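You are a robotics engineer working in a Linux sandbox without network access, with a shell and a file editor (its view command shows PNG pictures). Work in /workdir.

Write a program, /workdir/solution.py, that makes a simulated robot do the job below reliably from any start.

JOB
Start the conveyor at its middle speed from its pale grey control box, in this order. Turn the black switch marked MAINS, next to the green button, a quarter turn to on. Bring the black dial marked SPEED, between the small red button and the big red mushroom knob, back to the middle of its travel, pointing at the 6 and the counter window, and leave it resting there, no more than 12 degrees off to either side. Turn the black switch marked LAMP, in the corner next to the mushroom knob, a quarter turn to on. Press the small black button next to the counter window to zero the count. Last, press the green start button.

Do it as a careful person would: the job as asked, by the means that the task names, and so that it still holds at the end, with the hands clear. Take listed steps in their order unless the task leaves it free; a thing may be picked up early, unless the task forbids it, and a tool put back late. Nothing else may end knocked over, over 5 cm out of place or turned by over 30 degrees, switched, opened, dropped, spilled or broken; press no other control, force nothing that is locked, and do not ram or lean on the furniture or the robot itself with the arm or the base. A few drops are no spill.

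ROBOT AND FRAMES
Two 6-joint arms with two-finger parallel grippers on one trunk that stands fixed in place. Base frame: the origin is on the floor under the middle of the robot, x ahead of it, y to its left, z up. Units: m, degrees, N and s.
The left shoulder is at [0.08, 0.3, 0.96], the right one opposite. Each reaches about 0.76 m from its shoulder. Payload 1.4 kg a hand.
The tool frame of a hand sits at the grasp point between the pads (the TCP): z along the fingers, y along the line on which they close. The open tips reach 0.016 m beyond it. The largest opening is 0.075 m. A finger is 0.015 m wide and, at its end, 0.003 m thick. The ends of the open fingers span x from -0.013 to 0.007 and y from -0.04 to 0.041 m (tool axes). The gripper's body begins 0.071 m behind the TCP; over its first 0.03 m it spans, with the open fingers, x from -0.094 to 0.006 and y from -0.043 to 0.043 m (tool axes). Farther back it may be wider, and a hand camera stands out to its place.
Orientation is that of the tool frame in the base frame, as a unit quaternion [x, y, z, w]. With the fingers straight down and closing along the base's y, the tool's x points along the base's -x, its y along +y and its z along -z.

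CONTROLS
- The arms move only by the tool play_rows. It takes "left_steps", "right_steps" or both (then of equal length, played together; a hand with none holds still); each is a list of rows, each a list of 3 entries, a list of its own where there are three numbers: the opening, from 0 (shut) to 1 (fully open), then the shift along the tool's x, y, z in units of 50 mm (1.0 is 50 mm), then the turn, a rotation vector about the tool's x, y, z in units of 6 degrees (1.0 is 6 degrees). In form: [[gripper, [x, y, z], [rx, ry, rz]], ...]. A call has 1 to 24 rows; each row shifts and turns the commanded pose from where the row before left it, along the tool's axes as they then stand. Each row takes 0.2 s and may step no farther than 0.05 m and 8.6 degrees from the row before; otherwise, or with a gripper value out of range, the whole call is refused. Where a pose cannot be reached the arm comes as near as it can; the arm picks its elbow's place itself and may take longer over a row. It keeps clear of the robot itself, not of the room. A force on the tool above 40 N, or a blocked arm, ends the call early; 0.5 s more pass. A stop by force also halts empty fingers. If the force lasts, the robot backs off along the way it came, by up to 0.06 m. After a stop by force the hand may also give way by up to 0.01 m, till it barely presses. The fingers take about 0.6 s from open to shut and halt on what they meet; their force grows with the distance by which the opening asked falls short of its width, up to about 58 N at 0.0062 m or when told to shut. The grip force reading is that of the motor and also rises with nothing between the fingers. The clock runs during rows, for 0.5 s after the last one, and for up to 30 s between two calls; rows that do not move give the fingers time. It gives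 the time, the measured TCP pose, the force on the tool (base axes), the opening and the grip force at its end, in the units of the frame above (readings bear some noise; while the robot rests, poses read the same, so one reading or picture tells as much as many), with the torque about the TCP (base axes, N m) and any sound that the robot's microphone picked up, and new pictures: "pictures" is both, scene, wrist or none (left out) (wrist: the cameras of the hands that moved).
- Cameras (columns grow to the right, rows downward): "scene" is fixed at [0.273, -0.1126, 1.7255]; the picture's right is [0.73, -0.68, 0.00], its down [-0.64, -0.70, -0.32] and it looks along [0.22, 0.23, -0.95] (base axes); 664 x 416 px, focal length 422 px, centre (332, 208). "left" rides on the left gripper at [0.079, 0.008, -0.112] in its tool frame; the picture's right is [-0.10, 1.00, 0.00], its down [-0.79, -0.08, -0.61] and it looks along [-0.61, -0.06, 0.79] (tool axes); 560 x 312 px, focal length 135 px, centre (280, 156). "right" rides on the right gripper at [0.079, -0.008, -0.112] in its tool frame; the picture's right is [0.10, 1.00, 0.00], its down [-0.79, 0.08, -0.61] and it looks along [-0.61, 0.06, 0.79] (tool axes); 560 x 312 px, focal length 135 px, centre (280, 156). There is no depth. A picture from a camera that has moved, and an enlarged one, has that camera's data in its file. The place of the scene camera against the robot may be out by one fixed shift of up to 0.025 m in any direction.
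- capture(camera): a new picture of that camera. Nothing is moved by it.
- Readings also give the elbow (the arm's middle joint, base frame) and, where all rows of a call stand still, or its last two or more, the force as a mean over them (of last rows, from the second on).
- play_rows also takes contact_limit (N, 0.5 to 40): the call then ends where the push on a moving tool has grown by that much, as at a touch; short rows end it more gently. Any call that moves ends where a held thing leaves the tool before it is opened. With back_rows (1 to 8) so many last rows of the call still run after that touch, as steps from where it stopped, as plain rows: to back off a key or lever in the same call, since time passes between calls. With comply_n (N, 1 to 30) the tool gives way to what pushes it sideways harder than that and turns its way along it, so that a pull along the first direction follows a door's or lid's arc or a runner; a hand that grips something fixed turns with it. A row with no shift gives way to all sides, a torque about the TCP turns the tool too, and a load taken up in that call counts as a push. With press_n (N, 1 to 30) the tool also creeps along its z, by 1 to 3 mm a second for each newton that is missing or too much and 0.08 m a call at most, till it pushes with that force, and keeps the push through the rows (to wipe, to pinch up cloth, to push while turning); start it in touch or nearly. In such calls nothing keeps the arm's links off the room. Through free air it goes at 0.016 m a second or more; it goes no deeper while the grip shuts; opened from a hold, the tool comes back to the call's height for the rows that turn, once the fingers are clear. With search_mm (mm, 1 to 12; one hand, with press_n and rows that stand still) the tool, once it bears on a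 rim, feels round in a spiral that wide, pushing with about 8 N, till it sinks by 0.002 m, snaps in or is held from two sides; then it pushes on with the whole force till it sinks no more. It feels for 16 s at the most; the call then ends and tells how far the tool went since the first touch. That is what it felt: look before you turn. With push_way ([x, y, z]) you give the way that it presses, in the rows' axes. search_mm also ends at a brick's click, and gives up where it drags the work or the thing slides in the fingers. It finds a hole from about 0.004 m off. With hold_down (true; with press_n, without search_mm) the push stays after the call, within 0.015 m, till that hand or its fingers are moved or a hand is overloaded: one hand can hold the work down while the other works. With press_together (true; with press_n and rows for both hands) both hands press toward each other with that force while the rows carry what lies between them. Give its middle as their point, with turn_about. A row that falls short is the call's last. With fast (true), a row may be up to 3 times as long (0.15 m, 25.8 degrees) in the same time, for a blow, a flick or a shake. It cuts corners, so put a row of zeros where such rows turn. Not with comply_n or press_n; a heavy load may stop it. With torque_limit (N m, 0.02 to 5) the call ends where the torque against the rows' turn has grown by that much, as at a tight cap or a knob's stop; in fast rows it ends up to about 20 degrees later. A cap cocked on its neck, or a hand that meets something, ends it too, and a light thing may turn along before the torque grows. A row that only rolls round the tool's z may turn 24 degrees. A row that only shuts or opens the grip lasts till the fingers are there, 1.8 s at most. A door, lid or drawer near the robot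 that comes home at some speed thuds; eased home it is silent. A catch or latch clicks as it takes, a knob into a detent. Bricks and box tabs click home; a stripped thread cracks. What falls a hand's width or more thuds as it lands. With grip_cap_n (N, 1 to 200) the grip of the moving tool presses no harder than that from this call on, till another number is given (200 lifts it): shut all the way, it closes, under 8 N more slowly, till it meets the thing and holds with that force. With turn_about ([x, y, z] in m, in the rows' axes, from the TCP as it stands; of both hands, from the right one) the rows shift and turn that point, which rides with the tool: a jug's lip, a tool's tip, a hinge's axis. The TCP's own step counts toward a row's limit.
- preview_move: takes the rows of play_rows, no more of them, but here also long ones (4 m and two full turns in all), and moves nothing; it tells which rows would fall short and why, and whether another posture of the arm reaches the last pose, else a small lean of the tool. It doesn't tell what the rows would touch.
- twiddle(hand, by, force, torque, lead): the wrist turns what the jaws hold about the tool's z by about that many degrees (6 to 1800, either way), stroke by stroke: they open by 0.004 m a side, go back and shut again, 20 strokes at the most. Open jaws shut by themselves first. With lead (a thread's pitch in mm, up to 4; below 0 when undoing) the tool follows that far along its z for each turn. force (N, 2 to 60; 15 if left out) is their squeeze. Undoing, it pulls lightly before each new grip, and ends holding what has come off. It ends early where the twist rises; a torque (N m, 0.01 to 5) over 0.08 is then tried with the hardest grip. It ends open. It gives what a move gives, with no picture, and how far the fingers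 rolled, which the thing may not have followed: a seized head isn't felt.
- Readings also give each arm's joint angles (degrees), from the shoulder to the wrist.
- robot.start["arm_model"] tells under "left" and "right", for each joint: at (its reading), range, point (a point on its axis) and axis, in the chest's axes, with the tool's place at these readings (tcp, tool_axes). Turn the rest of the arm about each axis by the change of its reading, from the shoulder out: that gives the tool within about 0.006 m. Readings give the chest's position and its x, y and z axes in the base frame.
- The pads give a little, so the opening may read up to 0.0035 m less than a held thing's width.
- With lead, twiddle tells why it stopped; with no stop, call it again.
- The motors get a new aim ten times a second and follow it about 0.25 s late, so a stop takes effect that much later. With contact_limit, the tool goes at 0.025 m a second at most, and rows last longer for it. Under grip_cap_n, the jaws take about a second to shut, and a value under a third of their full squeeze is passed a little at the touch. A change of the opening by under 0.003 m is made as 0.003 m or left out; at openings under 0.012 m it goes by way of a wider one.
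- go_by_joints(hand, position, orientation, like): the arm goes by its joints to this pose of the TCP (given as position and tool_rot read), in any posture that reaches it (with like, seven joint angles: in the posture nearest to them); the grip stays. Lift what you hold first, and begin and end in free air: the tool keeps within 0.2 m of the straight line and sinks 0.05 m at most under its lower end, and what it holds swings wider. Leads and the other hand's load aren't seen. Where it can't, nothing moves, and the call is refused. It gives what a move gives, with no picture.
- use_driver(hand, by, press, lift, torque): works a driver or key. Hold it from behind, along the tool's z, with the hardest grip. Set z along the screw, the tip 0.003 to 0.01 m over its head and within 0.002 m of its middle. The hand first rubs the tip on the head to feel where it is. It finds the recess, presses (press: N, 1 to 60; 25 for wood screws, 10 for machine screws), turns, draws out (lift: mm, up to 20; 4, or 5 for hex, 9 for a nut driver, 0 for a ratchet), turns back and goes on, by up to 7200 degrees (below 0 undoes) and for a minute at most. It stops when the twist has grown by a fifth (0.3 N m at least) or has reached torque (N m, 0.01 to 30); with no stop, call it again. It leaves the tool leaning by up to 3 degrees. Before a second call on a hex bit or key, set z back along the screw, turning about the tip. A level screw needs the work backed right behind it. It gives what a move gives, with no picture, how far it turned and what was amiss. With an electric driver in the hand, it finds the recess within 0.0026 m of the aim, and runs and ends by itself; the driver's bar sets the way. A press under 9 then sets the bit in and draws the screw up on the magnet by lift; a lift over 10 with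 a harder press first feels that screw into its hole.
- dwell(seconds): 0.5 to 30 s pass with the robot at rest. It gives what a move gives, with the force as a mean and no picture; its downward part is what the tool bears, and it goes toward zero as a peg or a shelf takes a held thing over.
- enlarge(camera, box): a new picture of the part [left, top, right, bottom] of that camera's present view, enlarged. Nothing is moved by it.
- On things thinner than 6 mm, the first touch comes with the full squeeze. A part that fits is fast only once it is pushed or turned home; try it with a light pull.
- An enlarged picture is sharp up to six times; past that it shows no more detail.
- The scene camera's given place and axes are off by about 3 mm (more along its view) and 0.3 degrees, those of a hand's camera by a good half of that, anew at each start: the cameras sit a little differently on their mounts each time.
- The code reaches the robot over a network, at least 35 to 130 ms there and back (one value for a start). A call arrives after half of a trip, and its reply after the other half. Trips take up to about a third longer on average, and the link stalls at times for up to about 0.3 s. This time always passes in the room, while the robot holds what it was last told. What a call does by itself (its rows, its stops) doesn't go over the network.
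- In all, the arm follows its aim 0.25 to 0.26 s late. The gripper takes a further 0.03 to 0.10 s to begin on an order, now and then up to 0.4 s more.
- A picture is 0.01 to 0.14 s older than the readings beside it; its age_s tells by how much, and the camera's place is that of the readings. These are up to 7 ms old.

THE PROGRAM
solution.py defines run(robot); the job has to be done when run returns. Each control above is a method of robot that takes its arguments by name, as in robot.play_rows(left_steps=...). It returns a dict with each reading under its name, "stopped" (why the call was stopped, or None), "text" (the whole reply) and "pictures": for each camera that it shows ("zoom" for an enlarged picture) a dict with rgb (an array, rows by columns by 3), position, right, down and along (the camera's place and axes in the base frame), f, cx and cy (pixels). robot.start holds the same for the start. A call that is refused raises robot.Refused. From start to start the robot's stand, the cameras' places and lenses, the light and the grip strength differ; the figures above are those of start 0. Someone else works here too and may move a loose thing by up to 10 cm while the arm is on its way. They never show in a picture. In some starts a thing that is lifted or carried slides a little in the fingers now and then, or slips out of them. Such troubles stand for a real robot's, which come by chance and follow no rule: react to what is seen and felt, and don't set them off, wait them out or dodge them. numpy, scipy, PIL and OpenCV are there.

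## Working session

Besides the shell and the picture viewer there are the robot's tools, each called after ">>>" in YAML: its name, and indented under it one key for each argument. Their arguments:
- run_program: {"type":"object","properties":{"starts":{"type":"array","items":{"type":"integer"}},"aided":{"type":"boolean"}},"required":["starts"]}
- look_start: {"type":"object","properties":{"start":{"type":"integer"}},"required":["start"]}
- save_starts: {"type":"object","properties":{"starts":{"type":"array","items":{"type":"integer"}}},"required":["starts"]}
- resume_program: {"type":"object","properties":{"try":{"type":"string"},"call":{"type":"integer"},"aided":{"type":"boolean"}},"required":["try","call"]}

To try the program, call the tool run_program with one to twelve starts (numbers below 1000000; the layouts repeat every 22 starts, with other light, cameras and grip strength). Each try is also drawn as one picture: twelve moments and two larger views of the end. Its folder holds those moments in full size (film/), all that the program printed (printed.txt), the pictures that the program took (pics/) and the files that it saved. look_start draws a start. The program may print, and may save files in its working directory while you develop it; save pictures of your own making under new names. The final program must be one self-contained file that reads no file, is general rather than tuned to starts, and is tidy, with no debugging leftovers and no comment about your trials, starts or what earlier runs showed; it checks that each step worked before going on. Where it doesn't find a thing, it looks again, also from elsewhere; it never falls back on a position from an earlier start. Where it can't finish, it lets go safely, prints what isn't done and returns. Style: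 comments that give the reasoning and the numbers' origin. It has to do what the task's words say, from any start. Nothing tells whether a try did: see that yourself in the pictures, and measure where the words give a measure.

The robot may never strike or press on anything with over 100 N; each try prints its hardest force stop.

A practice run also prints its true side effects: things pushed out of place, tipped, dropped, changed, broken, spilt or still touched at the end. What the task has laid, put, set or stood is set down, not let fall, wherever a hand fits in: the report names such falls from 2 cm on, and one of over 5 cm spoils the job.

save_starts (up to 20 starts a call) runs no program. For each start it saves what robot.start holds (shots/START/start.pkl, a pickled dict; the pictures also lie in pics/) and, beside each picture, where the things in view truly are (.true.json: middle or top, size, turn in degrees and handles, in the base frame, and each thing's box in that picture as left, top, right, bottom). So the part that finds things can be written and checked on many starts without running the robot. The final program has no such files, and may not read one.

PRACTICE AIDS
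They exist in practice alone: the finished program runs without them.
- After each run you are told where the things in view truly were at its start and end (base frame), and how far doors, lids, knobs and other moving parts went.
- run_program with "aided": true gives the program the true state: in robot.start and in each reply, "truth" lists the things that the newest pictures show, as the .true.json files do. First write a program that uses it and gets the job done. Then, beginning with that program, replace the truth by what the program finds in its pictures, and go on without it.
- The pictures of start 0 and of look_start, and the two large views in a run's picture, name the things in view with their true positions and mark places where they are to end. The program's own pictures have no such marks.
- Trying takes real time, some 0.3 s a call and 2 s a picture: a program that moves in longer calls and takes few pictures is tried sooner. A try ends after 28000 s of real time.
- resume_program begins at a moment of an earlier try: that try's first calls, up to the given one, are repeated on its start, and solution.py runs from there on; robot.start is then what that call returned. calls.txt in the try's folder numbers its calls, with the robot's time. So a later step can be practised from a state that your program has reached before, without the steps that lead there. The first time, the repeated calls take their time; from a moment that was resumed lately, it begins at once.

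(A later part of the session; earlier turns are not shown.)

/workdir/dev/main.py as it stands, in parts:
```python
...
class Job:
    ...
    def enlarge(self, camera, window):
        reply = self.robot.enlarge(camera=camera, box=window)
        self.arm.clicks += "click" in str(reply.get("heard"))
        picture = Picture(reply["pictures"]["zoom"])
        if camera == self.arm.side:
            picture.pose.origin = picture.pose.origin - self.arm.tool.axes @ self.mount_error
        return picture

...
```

View /tmp/s2201.png

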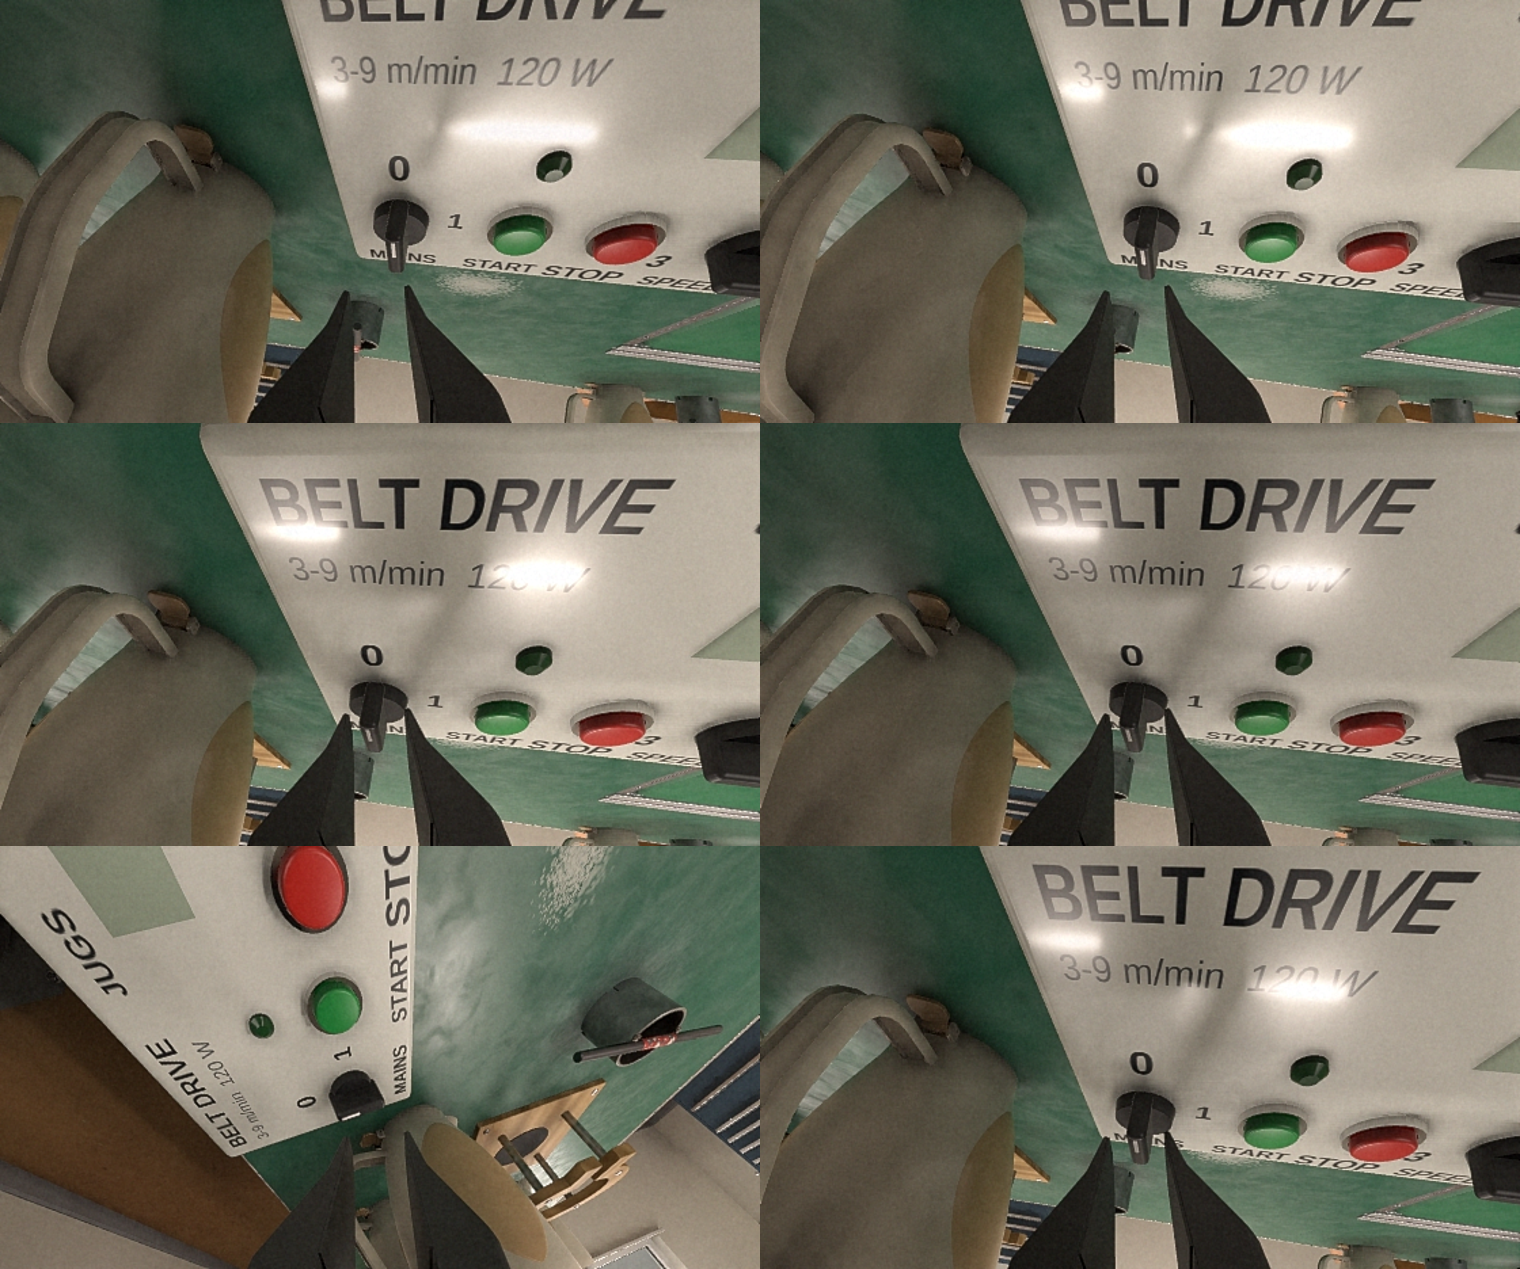

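>>> run_program:
  starts: [2201]

```text
start 2201: the program ran to its end; ended at 114 s after 106 calls; force stops 0; side effects: none; picture: runs/015_start2201/film.png
truly, at the start (base frame, m): mains switch middle [0.562, -0.027, 0.805], turned to 0.0 degrees (shut 0.0, open 90.0); speed dial middle [0.562, 0.135, 0.805], turned to 90.0 degrees (shut -110.0, open 110.0); lamp switch middle [0.496, 0.215, 0.805], turned to 0.0 degrees (shut 0.0, open 90.0); zero button middle [0.499, 0.171, 0.8], slid to -0.0 (shut 0.0, open 0.004); start button middle [0.562, 0.033, 0.8], slid to -0.0 (shut 0.0, open 0.004); emergency stop knob middle [0.564, 0.201, 0.819], slid to 0.0 (shut 0.0, open 0.008); baseless vacuum jug middle [0.578, -0.428, 0.841], turned 150.0 degrees; based vacuum jug middle [0.621, -0.204, 0.841], turned 165.0 degrees; jug base middle [0.645, -0.21, 0.96], turned 165.0 degrees; jug lid middle [0.597, -0.439, 0.729], turned to 0.0 degrees (shut 0.0, open 70.0); stop button middle [0.562, 0.081, 0.8], slid to -0.0 (shut 0.0, open 0.004); jug lid middle [0.642, -0.209, 0.729], turned to 0.0 degrees (shut 0.0, open 70.0)
truly, at the end (base frame, m): mains switch middle [0.562, -0.027, 0.805], turned to 90.0 degrees (shut 0.0, open 90.0); speed dial middle [0.562, 0.135, 0.805], turned to 0.1 degrees (shut -110.0, open 110.0); lamp switch middle [0.496, 0.215, 0.805], turned to 90.0 degrees (shut 0.0, open 90.0); zero button middle [0.499, 0.171, 0.8], slid to -0.0 (shut 0.0, open 0.004); start button middle [0.562, 0.033, 0.8], slid to -0.0 (shut 0.0, open 0.004); emergency stop knob middle [0.564, 0.201, 0.819], slid to 0.0 (shut 0.0, open 0.008); baseless vacuum jug middle [0.578, -0.428, 0.841], turned 150.0 degrees; based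 vacuum jug middle [0.621, -0.204, 0.841], turned 165.0 degrees; jug base middle [0.645, -0.21, 0.96], turned 165.0 degrees; jug lid middle [0.597, -0.439, 0.729], turned to 0.0 degrees (shut 0.0, open 70.0); stop button middle [0.562, 0.081, 0.8], slid to -0.0 (shut 0.0, open 0.004); jug lid middle [0.642, -0.209, 0.729], turned to 0.0 degrees (shut 0.0, open 70.0)
truly, parts that move: mains switch turns from 0 (shut) to 90 (open) degrees: 0 at the start, 0 to 90 on the way, 90 at the end; speed dial turns from -110 (shut) to 110 (open) degrees: 90 at the start, 0.1 to 90 on the way, 0.1 at the end; lamp switch turns from 0 (shut) to 90 (open) degrees: 0 at the start, 0 to 90 on the way, 90 at the end; zero button slides from 0 (shut) to 4 (open) mm: -0 at the start, -0 to 4 on the way, -0 at the end; start button slides from 0 (shut) to 4 (open) mm: -0 at the start, -0 to 4 on the way, -0 at the end; emergency stop knob slides from 0 (shut) to 8 (open) mm: 0 at the start, 0 to 0 on the way, 0 at the end; jug lid turns from 0 (shut) to 70 (open) degrees: 0 at the start, 0 to 0 on the way, 0 at the end; stop button slides from 0 (shut) to 4 (open) mm: -0 at the start, -0 to -0 on the way, -0 at the end
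MAINS switch: reads 90 degrees
SPEED dial: reads 0 degrees
LAMP switch: reads 89 degrees
ZERO button: pressed
START button: pressed
cpu 5.7 calls 106
```

```bash
cd /workdir && cat > solution.py <<'E'
def run(robot):
    print(robot.start["text"])
    r = robot.enlarge(camera="left", box=[240, 130, 340, 190])
    r = robot.dwell(seconds=1)
    print(r["text"])
    r = robot.enlarge(camera="left", box=[240, 130, 340, 190])
E
grep -n "ff=" runs/015_start2201/log.txt | cut -c1-170 | sed -n 1,25p; echo; for f in runs/01[0-3]_start*/log.txt runs/00[5-9]_start*/log.txt; do [ -f $f ] && echo "$f $(grep -c RAISED $f) $(grep -B6 '^roll' $f | grep -o 'w=0.0[0-9]* ff=[0-9.]*' | tr '\n' ' ')"; done | cut -c1-250
```

```text
6:   #1 t=3.4 rows=12 stop=None F=[-9.5, 3.7, -2.4] T=[0.03, -0.02, 0.01] w=0.075 ff=0.0 heard=None q=[19.6, 47.3, 0.0, 47.0, 68.8, 89.9, 0.3]
7:   #2 t=4.5 rows=3 stop=None F=[-2.8, 1.5, -1.5] T=[0.04, 0.08, 0.05] w=0.075 ff=0.1 heard=None q=[19.6, 47.3, 0.0, 47.0, 68.8, 89.9, 0.3]
9:   #4 t=10.3 rows=3 stop=None F=[-2.2, 1.0, -0.7] T=[0.0, 0.0, 0.05] w=0.0007 ff=0.2 heard=None q=[19.7, 47.3, 0.0, 47.0, 68.8, 89.9, 0.1]
20:   #7 t=12.6 rows=7 stop=None F=[-7.6, 4.2, -1.0] T=[0.0, 0.05, 0.1] w=0.0267 ff=0.1 heard=None q=[31.0, 55.3, 0.0, 46.4, 51.4, 86.2, -17.4]
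29:   #10 t=13.5 rows=1 stop=None F=[-1.1, 1.4, -0.8] T=[-0.04, -0.01, 0.06] w=0.0267 ff=0.1 heard=None q=[31.0, 55.2, 0.0, 46.4, 51.4, 85.8, -17.5]
30:   #11 t=16.3 rows=11 stop=None F=[1.3, 0.2, -0.4] T=[0.04, 0.03, -0.06] w=0.0267 ff=0.1 heard=None q=[33.1, 56.9, 0.0, 45.4, 44.7, 98.4, 29.7]
31:   #12 t=17.3 rows=2 stop=None F=[-4.7, 3.4, 1.4] T=[0.07, 0.07, 0.0] w=0.0267 ff=0.1 heard=None q=[33.0, 59.2, 0.0, 46.3, 42.5, 98.3, 29.7]
38:   #14 t=18.6 rows=3 stop=None F=[-3.2, 2.5, 1.4] T=[0.04, 0.02, 0.07] w=0.0267 ff=0.1 heard=None q=[32.9, 61.6, 0.0, 45.0, 42.5, 98.0, 29.7]
45:   #16 t=19.5 rows=1 stop=None F=[2.2, -2.6, 0.9] T=[0.0, 0.01, -0.04] w=0.0267 ff=0.0 heard=None q=[32.6, 61.9, 0.0, 45.6, 41.5, 98.2, 30.0]
52:   #18 t=20.9 rows=3 stop=None F=[-3.8, 1.3, 1.3] T=[0.04, 0.05, 0.05] w=0.0267 ff=0.1 heard=None q=[32.3, 64.2, 0.0, 45.6, 40.4, 97.9, 30.0]
60:   #20 t=23.1 rows=3 stop=None F=[-5.9, 3.1, -0.7] T=[0.13, -0.03, 0.0] w=0.012 ff=20.7 heard=None q=[32.3, 64.8, 0.0, 45.2, 40.1, 97.9, 30.0]
67:   #22 t=28.6 rows=21 stop=None F=[-0.1, -0.7, -0.6] T=[-0.35, 0.16, 0.28] w=0.0131 ff=23.4 heard=click q=[32.4, 64.5, 0.0, 45.1, 43.6, 76.9, -62.3]
70:   #23 t=30.0 rows=3 stop=None F=[1.5, -1.6, 1.1] T=[-0.16, 0.02, -0.02] w=0.026 ff=0.2 heard=None q=[32.5, 64.3, 0.0, 45.8, 42.8, 78.2, -64.2]
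71:   #24 t=31.8 rows=6 stop=None F=[6.5, -3.7, 0.1] T=[-0.06, -0.05, 0.02] w=0.026 ff=0.1 heard=None q=[32.3, 58.0, 0.0, 45.7, 48.2, 78.4, -65.2]
72:   #25 t=32.8 rows=2 stop=None F=[5.9, -4.4, -1.7] T=[-0.05, -0.04, -0.03] w=0.026 ff=0.0 heard=None q=[31.0, 57.7, 0.0, 44.9, 52.8, 79.1, -63.4]
81:   #28 t=35.8 rows=10 stop=None F=[-2.9, 0.4, -1.8] T=[-0.03, -0.07, -0.02] w=0.026 ff=0.0 heard=None q=[19.6, 54.7, 0.0, 46.2, 59.3, 84.4, -29.2]
90:   #31 t=38.6 rows=10 stop=None F=[11.0, -3.6, 1.6] T=[-0.04, 0.11, 0.06] w=0.026 ff=0.1 heard=None q=[20.6, 54.5, 0.0, 46.3, 65.9, 85.7, -71.6]
91:   #32 t=40.0 rows=2 stop=None F=[-7.6, 2.5, 0.5] T=[-0.05, -0.02, 0.02] w=0.026 ff=0.0 heard=None q=[20.8, 57.1, 0.0, 46.5, 64.7, 86.4, -71.8]
98:   #34 t=41.1 rows=2 stop=None F=[-6.0, 3.3, 0.3] T=[0.01, 0.03, 0.02] w=0.026 ff=0.2 heard=None q=[21.5, 58.6, 0.0, 46.4, 64.7, 86.8, -71.9]
105:   #36 t=42.7 rows=4 stop=None F=[-8.8, 4.5, 0.1] T=[-0.01, -0.02, -0.03] w=0.026 ff=0.1 heard=None q=[21.6, 61.9, 0.0, 46.4, 62.5, 87.1, -72.0]
113:   #38 t=45.0 rows=3 stop=None F=[3.2, -1.3, 2.6] T=[-0.06, 0.27, 0.0] w=0.0108 ff=24.6 heard=None q=[21.6, 61.6, 0.0, 46.8, 61.9, 87.2, -72.2]
120:   #40 t=50.2 rows=20 stop=None F=[-3.0, -0.3, 2.4] T=[0.42, -0.25, -0.1] w=0.009 ff=35.4 heard=None q=[18.0, 61.7, 0.0, 46.4, 56.2, 93.8, 11.6]
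128:   #42 t=51.1 rows=1 stop=None F=[-2.5, -0.2, 1.5] T=[0.48, -0.17, -0.09] w=0.0092 ff=36.0 heard=None q=[18.0, 61.7, 0.0, 46.3, 56.3, 94.4, 13.9]
131:   #43 t=52.4 rows=3 stop=None F=[-2.6, 0.2, 0.9] T=[0.09, 0.01, -0.04] w=0.026 ff=0.0 heard=None q=[17.9, 61.7, 0.0, 46.4, 56.3, 92.6, 14.8]
132:   #44 t=54.5 rows=6 stop=None F=[12.5, -4.1, 0.8] T=[0.0, 0.09, 0.05] w=0.026 ff=0.0 heard=None q=[18.0, 55.0, 0.0, 46.9, 59.3, 92.7, 15.4]

runs/010_start0/log.txt 0 w=0.0137 ff=23.9 w=0.0089 ff=18.1 w=0.0092 ff=19.1 
runs/010_start1/log.txt 0 w=0.0133 ff=22.2 w=0.0094 ff=22.9 w=0.0094 ff=22.6 w=0.0101 ff=22.4 
runs/010_start3/log.txt 0 w=0.0134 ff=22.7 w=0.009 ff=35.2 w=0.0095 ff=22.3 
runs/010_start5/log.txt 0 w=0.0143 ff=22.2 w=0.0095 ff=20.7 w=0.0092 ff=25.5 
runs/010_start8/log.txt 0 w=0.0136 ff=21.5 w=0.0096 ff=20.1 w=0.0088 ff=21.9 
runs/010_start9/log.txt 0 w=0.0138 ff=22.9 w=0.0091 ff=28.3 w=0.0097 ff=27.4 
runs/011_start10/log.txt 0 w=0.013 ff=21.3 w=0.0094 ff=18.0 w=0.0094 ff=18.8 w=0.0097 ff=18.8 
runs/011_start11/log.txt 0 w=0.014 ff=23.2 w=0.009 ff=31.4 w=0.0094 ff=20.3 
runs/011_start12/log.txt 0 w=0.0143 ff=22.3 w=0.009 ff=33.2 w=0.0094 ff=21.1 
runs/011_start13/log.txt 0 w=0.0145 ff=20.9 w=0.0093 ff=18.5 w=0.0091 ff=22.2 
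runs/011_start14/log.txt 0 w=0.009 ff=23.3 w=0.0148 ff=23.6 w=0.009 ff=19.1 w=0.0093 ff=29.1 w=0.0093 ff=29.6 w=0.009 ff=21.2 
runs/011_start15/log.txt 3 w=0.0143 ff=23.2 w=0.0091 ff=26.7 w=0.0098 ff=23.6 
runs/011_start16/log.txt 0 w=0.0139 ff=19.9 w=0.009 ff=29.1 w=0.0097 ff=21.7 
runs/011_start17/log.txt 0 w=0.013 ff=23.6 w=0.0124 ff=18.4 w=0.0093 ff=22.1 w=0.0093 ff=20.1 w=0.0093 ff=23.7 
runs/012_start22/log.txt 0 w=0.014 ff=21.8 w=0.009 ff=33.2 w=0.0096 ff=20.6 
runs/012_start23/log.txt 0 w=0.0132 ff=21.7 w=0.0091 ff=30.9 w=0.0101 ff=22.8 
runs/012_start25/log.txt 0 w=0.0137 ff=20.1 w=0.0089 ff=23.9 w=0.0091 ff=34.0 
runs/012_start26/log.txt 0 w=0.0129 ff=23.7 w=0.0094 ff=17.3 w=0.0094 ff=17.7 w=0.0101 ff=21.8 
runs/012_start28/log.txt 0 w=0.0139 ff=22.7 w=0.0089 ff=18.2 w=0.0092 ff=21.6 
runs/012_start29/log.txt 0 w=0.0122 ff=20.7 w=0.0093 ff=24.3 w=0.0093 ff=25.1 w=0.0096 ff=25.7 
runs/012_start31/log.txt 0 w=0.0136 ff=21.6 w=0.009 ff=24.3 w=0.0095 ff=26.5 
runs/012_start4/log.txt 0 w=0.0127 ff=24.3 w=0.0092 ff=17.8 w=0.0092 ff=18.1 w=0.0097 ff=20.7 
runs/012_start6/log.txt 0 w=0.014 ff=21.6 w=0.009 ff=19.8 w=0.0094 ff=26.8 
runs/012_start7/log.txt 0 w=0.0122 ff=22.9 w=0.0093 ff=23.4 w=0.0093 ff=24.1 w=0.0099 ff=25.8 
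runs/013_start18/log.txt 0 w=0.0147 ff=18.3 w=0.0103 ff=27.0 w=0.0118 ff=18.1 w=0.0115 ff=23.1 w=0.0095 ff=27.9 w=0.0092 ff=17.9 
runs/013_start19/log.txt 0 
runs/013_start20/log.txt 0 
runs/013_start32/log.txt 0 w=0.012 ff=22.8 w=0.0091 ff=30.9 w=0.0091 ff=31.1 w=0.0096 ff=39.1 
runs/013_start4/log.txt 0 w=0.0133 ff=17.7 w=0.009 ff=36.5 w=0.0091 ff=37.0 w=0.0098 ff=21.8 
runs/009_start2/log.txt 1 w=0.0144 ff=24.0 w=0.0094 ff=23.5 w=0.0094 ff=23.5 
```

>>> resume_program:
  try: "014_start2201"
  call: 23

```text
start 2201: the program ran to its end; ended at 25 s after 3 calls; force stops 0; side effects: mains switch is still touched; picture: runs/016_start2201/film.png
truly, at the start (base frame, m): mains switch middle [0.562, -0.027, 0.805], turned to 0.0 degrees (shut 0.0, open 90.0); speed dial middle [0.562, 0.135, 0.805], turned to 90.0 degrees (shut -110.0, open 110.0); lamp switch middle [0.496, 0.215, 0.805], turned to 0.0 degrees (shut 0.0, open 90.0); zero button middle [0.499, 0.171, 0.8], slid to -0.0 (shut 0.0, open 0.004); start button middle [0.562, 0.033, 0.8], slid to -0.0 (shut 0.0, open 0.004); emergency stop knob middle [0.564, 0.201, 0.819], slid to 0.0 (shut 0.0, open 0.008); baseless vacuum jug middle [0.578, -0.428, 0.841], turned 150.0 degrees; based vacuum jug middle [0.621, -0.204, 0.841], turned 165.0 degrees; jug base middle [0.645, -0.21, 0.96], turned 165.0 degrees; jug lid middle [0.597, -0.439, 0.729], turned to 0.0 degrees (shut 0.0, open 70.0); stop button middle [0.562, 0.081, 0.8], slid to -0.0 (shut 0.0, open 0.004); jug lid middle [0.642, -0.209, 0.729], turned to 0.0 degrees (shut 0.0, open 70.0)
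truly, at the end (base frame, m): mains switch middle [0.562, -0.027, 0.805], turned to -0.0 degrees (shut 0.0, open 90.0); speed dial middle [0.562, 0.135, 0.805], turned to 90.0 degrees (shut -110.0, open 110.0); lamp switch middle [0.496, 0.215, 0.805], turned to 0.0 degrees (shut 0.0, open 90.0); zero button middle [0.499, 0.171, 0.8], slid to -0.0 (shut 0.0, open 0.004); start button middle [0.562, 0.033, 0.8], slid to -0.0 (shut 0.0, open 0.004); stop button middle [0.562, 0.081, 0.8], slid to -0.0 (shut 0.0, open 0.004); based vacuum jug middle [0.621, -0.204, 0.841], turned 165.0 degrees; emergency stop knob middle [0.564, 0.201, 0.819], slid to 0.0 (shut 0.0, open 0.008); jug lid middle [0.642, -0.209, 0.729], turned to 0.0 degrees (shut 0.0, open 70.0); baseless vacuum jug middle [0.578, -0.428, 0.841], turned 150.0 degrees; jug base middle [0.645, -0.21, 0.96], turned 165.0 degrees; jug lid middle [0.597, -0.439, 0.729], turned to 0.0 degrees (shut 0.0, open 70.0); socket wrench middle [0.9, -0.11, 0.756], turned 170.0 degrees
truly, parts that move: mains switch turns from 0 (shut) to 90 (open) degrees: 0 at the start, 0 to 0 on the way, -0 at the end; speed dial turns from -110 (shut) to 110 (open) degrees: 90 at the start, 90 to 90 on the way, 90 at the end; lamp switch turns from 0 (shut) to 90 (open) degrees: 0 at the start, 0 to 0 on the way, 0 at the end; zero button slides from 0 (shut) to 4 (open) mm: -0 at the start, -0 to -0 on the way, -0 at the end; start button slides from 0 (shut) to 4 (open) mm: -0 at the start, -0 to -0 on the way, -0 at the end; emergency stop knob slides from 0 (shut) to 8 (open) mm: 0 at the start, 0 to 0 on the way, 0 at the end; jug lid turns from 0 (shut) to 70 (open) degrees: 0 at the start, 0 to 0 on the way, 0 at the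 end; stop button slides from 0 (shut) to 4 (open) mm: -0 at the start, -0 to -0 on the way, -0 at the end
time: 23.3
left_position: [0.5617, -0.0151, 0.8152]
left_tool_rot: [0.001, 0.966, -0.071, 0.249]
left_ft_force: [-4.4, 2.5, 0.7]
left_mean force: [-3.64, 1.96, 0.64]
left_ft_torque: [0.17, 0.09, 0.05]
left_gripper_width: 0.0212
left_finger_force: 16.0
left_joint angles: [32.3, 64.4, 0.0, 46.0, 40.7, 98.0, 30.1]
left_elbow: [0.2781, 0.162, 1.0742]
right_position: [0.3983, -0.2998, 0.8843]
right_tool_rot: [-0.004, 1.0, -0.003, 0.003]
right_ft_force: [0.9, 0.5, 0.4]
right_mean force: [-0.05, 0.15, 0.04]
right_ft_torque: [-0.04, 0.0, 0.0]
right_gripper_width: 0.075
right_finger_force: 0.1
right_joint angles: [0.2, 26.8, 0.0, 93.3, 59.7, 90.4, -0.2]
right_elbow: [0.199, -0.2987, 1.196]
left joints allow a turn about the tool's z of: [150.0, -80.0]
chest position: [0.0, -0.0, 0.9601]
chest axes: [[1.0, 0.0, 0.0], [0.0, 1.0, 0.0], [0.0, 0.0, 1.0]]
time: 24.9
left_position: [0.5618, -0.0149, 0.8153]
left_tool_rot: [0.001, 0.966, -0.071, 0.249]
left_ft_force: [-3.3, 1.8, 0.4]
left_mean force: [-3.77, 1.88, 0.62]
left_ft_torque: [0.14, 0.02, 0.04]
left_gripper_width: 0.0212
left_finger_force: 15.6
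left_joint angles: [32.2, 64.4, 0.0, 46.0, 40.7, 98.0, 30.0]
left_elbow: [0.2781, 0.162, 1.0742]
right_position: [0.3983, -0.2998, 0.8843]
right_tool_rot: [-0.004, 1.0, -0.003, 0.003]
right_ft_force: [-0.2, 0.0, -0.7]
right_mean force: [-0.15, -0.09, -0.18]
right_ft_torque: [0.02, 0.04, -0.02]
right_gripper_width: 0.075
right_finger_force: 0.0
right_joint angles: [0.2, 26.8, 0.0, 93.3, 59.7, 90.4, -0.2]
right_elbow: [0.199, -0.2987, 1.196]
chest position: [0.0, -0.0, 0.9601]
chest axes: [[1.0, 0.0, 0.0], [0.0, 1.0, 0.0], [0.0, 0.0, 1.0]]
```

```bash
cd /workdir && cp dev/main.py solution.py && cmp solution.py runs/014_start2201/solution.py && echo restored; ls runs/016_start2201/pics; grep -h "^descend" runs/01[0-5]_start*/log.txt | awk '{print}' | cut -c1-140 | grep -v "20.0, 'got\| 20, 'got" | head -100
```

```text
restored
028_zoom.json
028_zoom.png
030_zoom.json
030_zoom.png
descend ('wanted', [3.0, -0.6], 1.0, 14.5, 'got', [2.8, -0.0, 16.1])
descend ('wanted', [1.5, 161.3], -90.0, 16.1, 'got', [1.8, 160.8, 18.1])
descend ('wanted', [-65.0, 241.8], -1.0, 13.2, 'got', [-66.1, 241.7, 12.8])
descend ('wanted', [2.8, -0.9], 1.0, 15.2, 'got', [2.8, 0.7, 18.3])
descend ('wanted', [1.2, 161.1], -90.0, 15.4, 'got', [1.4, 160.3, 15.2])
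descend ('wanted', [-65.4, 241.6], 0.0, 13.3, 'got', [-65.3, 242.7, 13.1])
descend ('wanted', [3.0, -0.5], 0.0, 14.3, 'got', [5.6, 0.6, 16.5])
descend ('wanted', [1.4, 161.3], -90.0, 15.9, 'got', [4.3, 160.3, 21.8])
descend ('wanted', [-65.1, 241.9], 1.0, 13.3, 'got', [-62.7, 240.6, 15.4])
descend ('wanted', [3.3, -0.8], 1.0, 15.4, 'got', [4.1, -1.3, 16.9])
descend ('wanted', [1.6, 160.7], -89.0, 16.2, 'got', [2.6, 160.4, 17.8])
descend ('wanted', [-65.0, 241.6], -1.0, 13.1, 'got', [-65.2, 243.2, 12.7])
descend ('wanted', [3.3, -0.9], 1.0, 15.5, 'got', [3.4, -1.8, 20.9])
descend ('wanted', [1.6, 160.7], -91.0, 16.3, 'got', [3.3, 160.3, 16.6])
descend ('wanted', [-64.9, 241.6], 2.0, 13.2, 'got', [-66.8, 243.1, 13.6])
descend ('wanted', [2.9, -0.7], 0.0, 14.9, 'got', [3.3, -1.7, 14.5])
descend ('wanted', [1.3, 161.0], -90.0, 15.7, 'got', [3.9, 160.8, 17.2])
descend ('wanted', [-65.2, 241.6], -1.0, 13.2, 'got', [-62.8, 242.4, 15.8])
descend ('wanted', [2.8, -0.9], 1.0, 14.2, 'got', [4.1, -2.8, 18.1])
descend ('wanted', [1.1, 161.1], -90.0, 14.2, 'got', [0.4, 160.4, 16.4])
descend ('wanted', [-65.5, 241.5], 0.0, 12.4, 'got', [-65.4, 243.3, 14.1])
descend ('wanted', [3.4, -0.9], -1.0, 14.3, 'got', [1.9, -1.2, 15.0])
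descend ('wanted', [1.7, 160.7], -89.0, 15.4, 'got', [-0.1, 160.6, 14.0])
descend ('wanted', [-64.9, 241.6], 0.0, 12.2, 'got', [-64.7, 243.2, 13.6])
descend ('wanted', [3.3, -0.7], 1.0, 14.1, 'got', [2.1, 0.2, 13.6])
descend ('wanted', [1.5, 160.9], -89.0, 15.1, 'got', [1.2, 160.2, 13.6])
descend ('wanted', [-65.1, 241.8], 0.0, 12.2, 'got', [-64.5, 241.3, 12.2])
descend ('wanted', [3.3, -0.8], 1.0, 14.3, 'got', [3.9, -1.5, 16.3])
descend ('wanted', [1.5, 160.7], -90.0, 15.2, 'got', [2.7, 159.6, 22.4])
descend ('wanted', [-65.0, 241.6], -1.0, 12.1, 'got', [-65.1, 241.1, 16.8])
descend ('wanted', [3.4, -0.9], 0.0, 14.3, 'got', [2.5, -1.4, 14.7])
descend ('wanted', [3.0, -1.7], -30.0, 12.0, 'got', [3.1, -2.9, 17.0])
descend ('wanted', [1.5, 160.7], -89.0, 15.2, 'got', [1.2, 161.8, 15.7])
descend ('wanted', [2.4, 161.4], -13.0, 12.1, 'got', [4.5, 160.3, 16.1])
descend ('wanted', [-65.0, 241.6], 1.0, 12.2, 'got', [-65.2, 244.5, 10.5])
descend ('wanted', [3.7, -14.9], 1.0, 14.4, 'got', [7.0, -19.8, 30.5])
descend ('wanted', [3.5, -0.9], -2.0, 14.2, 'got', [2.6, -0.5, 15.8])
descend ('wanted', [-12.2, 160.5], -89.0, 15.7, 'got', [-12.5, 160.4, 22.5])
descend ('wanted', [1.8, 160.8], -90.0, 15.7, 'got', [0.4, 159.7, 14.6])
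descend ('wanted', [-64.7, 227.6], 0.0, 12.1, 'got', [-66.0, 226.7, 26.2])
descend ('wanted', [-64.7, 241.6], -1.0, 12.2, 'got', [-64.4, 242.7, 11.3])
descend ('wanted', [3.2, -0.8], 0.0, 14.2, 'got', [4.6, -3.3, 14.3])
descend ('wanted', [1.4, 160.8], -90.0, 14.9, 'got', [2.1, 160.9, 14.1])
descend ('wanted', [-65.2, 241.7], -1.0, 12.1, 'got', [-64.2, 242.5, 10.4])
descend ('wanted', [3.2, -0.8], 1.0, 14.3, 'got', [3.7, -0.2, 14.6])
descend ('wanted', [1.5, 160.8], -89.0, 15.1, 'got', [2.9, 160.5, 17.8])
descend ('wanted', [-65.0, 241.6], 0.0, 12.2, 'got', [-62.1, 241.7, 15.6])
descend ('wanted', [3.0, -0.6], 1.0, 13.5, 'got', [1.8, -2.5, 13.5])
descend ('wanted', [1.5, 161.3], -90.0, 15.0, 'got', [1.0, 161.3, 15.2])
descend ('wanted', [-65.0, 241.8], -1.0, 12.2, 'got', [-64.3, 242.4, 12.4])
descend ('wanted', [2.8, -0.9], 0.0, 14.1, 'got', [3.2, 0.8, 13.6])
descend ('wanted', [1.2, 161.1], -90.0, 14.4, 'got', [-1.0, 162.3, 13.4])
descend ('wanted', [-65.3, 241.5], 0.0, 12.3, 'got', [-64.9, 242.6, 14.8])
descend ('wanted', [3.0, -0.5], 0.0, 13.4, 'got', [5.0, -0.6, 20.1])
descend ('wanted', [1.4, 161.3], -90.0, 14.9, 'got', [1.4, 160.0, 16.6])
descend ('wanted', [-65.1, 241.8], 0.0, 12.2, 'got', [-65.3, 242.5, 10.6])
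descend ('wanted', [2.8, -0.8], 0.0, 14.0, 'got', [1.6, -0.9, 14.8])
descend ('wanted', [1.1, 161.1], -89.0, 14.2, 'got', [1.6, 160.4, 17.8])
descend ('wanted', [-65.4, 241.6], -1.0, 12.2, 'got', [-64.8, 243.0, 12.7])
descend ('wanted', [3.0, -0.6], 1.0, 13.7, 'got', [2.9, -2.9, 13.6])
descend ('wanted', [1.4, 161.2], -90.0, 14.9, 'got', [2.2, 160.7, 15.4])
descend ('wanted', [-65.1, 241.7], 0.0, 12.0, 'got', [-61.9, 241.3, 14.5])
descend ('wanted', [2.5, -0.9], 1.0, 14.2, 'got', [3.0, -1.5, 14.3])
descend ('wanted', [0.7, 161.1], -91.0, 13.4, 'got', [4.8, 161.8, 15.2])
descend ('wanted', [-65.9, 241.5], 0.0, 12.4, 'got', [-64.1, 242.7, 14.7])
descend ('wanted', [2.9, -0.7], 1.0, 13.9, 'got', [3.9, -1.8, 13.7])
descend ('wanted', [1.3, 161.0], -90.0, 14.6, 'got', [1.8, 161.1, 11.8])
descend ('wanted', [-65.2, 241.6], 1.0, 12.3, 'got', [-61.4, 243.9, 12.1])
descend ('wanted', [2.7, -0.8], 0.0, 13.9, 'got', [2.3, -1.7, 13.1])
descend ('wanted', [1.0, 161.2], -91.0, 14.1, 'got', [0.4, 161.5, 15.1])
descend ('wanted', [-65.5, 241.6], 0.0, 12.2, 'got', [-65.5, 243.3, 13.3])
descend ('wanted', [3.0, -0.6], 0.0, 13.6, 'got', [2.3, -2.1, 13.3])
descend ('wanted', [1.4, 161.2], -90.0, 14.9, 'got', [0.7, 161.4, 13.5])
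descend ('wanted', [-65.1, 241.7], 1.0, 12.0, 'got', [-65.7, 242.6, 11.4])
descend ('wanted', [2.5, -0.9], 1.0, 14.2, 'got', [5.4, -0.4, 18.4])
descend ('wanted', [0.7, 161.0], -90.0, 13.4, 'got', [1.6, 162.9, 9.4])
descend ('wanted', [-65.9, 241.5], 0.0, 12.4, 'got', [-63.1, 242.5, 13.3])
descend ('wanted', [3.4, -0.8], 1.0, 14.3, 'got', [1.6, -0.6, 14.8])
descend ('wanted', [1.6, 160.8], -89.0, 15.3, 'got', [2.0, 159.4, 16.4])
descend ('wanted', [1.6, 160.8], -89.0, 15.3, 'got', [-0.5, 161.2, 12.7])
descend ('wanted', [2.0, 162.2], 56.0, 15.2, 'got', [1.6, 161.7, 13.3])
descend ('wanted', [-64.9, 241.7], 1.0, 12.0, 'got', [-62.8, 240.8, 13.5])
descend ('wanted', [3.2, -1.0], 0.0, 14.6, 'got', [4.7, -1.5, 17.4])
descend ('wanted', [3.1, -1.0], -1.0, 14.5, 'got', [2.7, -0.4, 14.6])
descend ('wanted', [3.1, -1.0], -1.0, 14.5, 'got', [4.8, -1.8, 15.3])
descend ('wanted', [3.2, -0.9], 1.0, 14.7, 'got', [5.7, -1.1, 16.1])
descend ('wanted', [2.8, -0.9], 0.0, 14.2, 'got', [3.5, -0.7, 17.3])
descend ('wanted', [1.1, 161.1], -89.0, 14.2, 'got', [0.8, 160.7, 15.6])
descend ('wanted', [-65.5, 241.5], 1.0, 12.4, 'got', [-65.0, 242.0, 13.0])
descend ('wanted', [2.8, -0.9], -1.0, 13.9, 'got', [5.0, -4.8, 21.9])
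descend ('wanted', [1.1, 161.2], -89.0, 14.1, 'got', [1.3, 160.8, 15.7])
descend ('wanted', [-65.5, 241.6], 0.0, 12.2, 'got', [-64.2, 241.8, 13.8])
descend ('wanted', [2.8, -0.9], 0.0, 14.1, 'got', [3.0, 1.3, 15.3])
descend ('wanted', [1.2, 161.1], -89.0, 14.4, 'got', [1.4, 162.2, 15.1])
descend ('wanted', [-65.3, 241.5], 0.0, 12.3, 'got', [-65.2, 242.6, 16.0])
```

```bash
cd /workdir && python3 -c "
from PIL import Image
i=Image.open('runs/016_start2201/pics/030_zoom.png'); print(i.size); i.resize((i.size[0]*2,i.size[1]*2),Image.LANCZOS).save('/tmp/pinch.png')"
```

```text
(560, 312)
```

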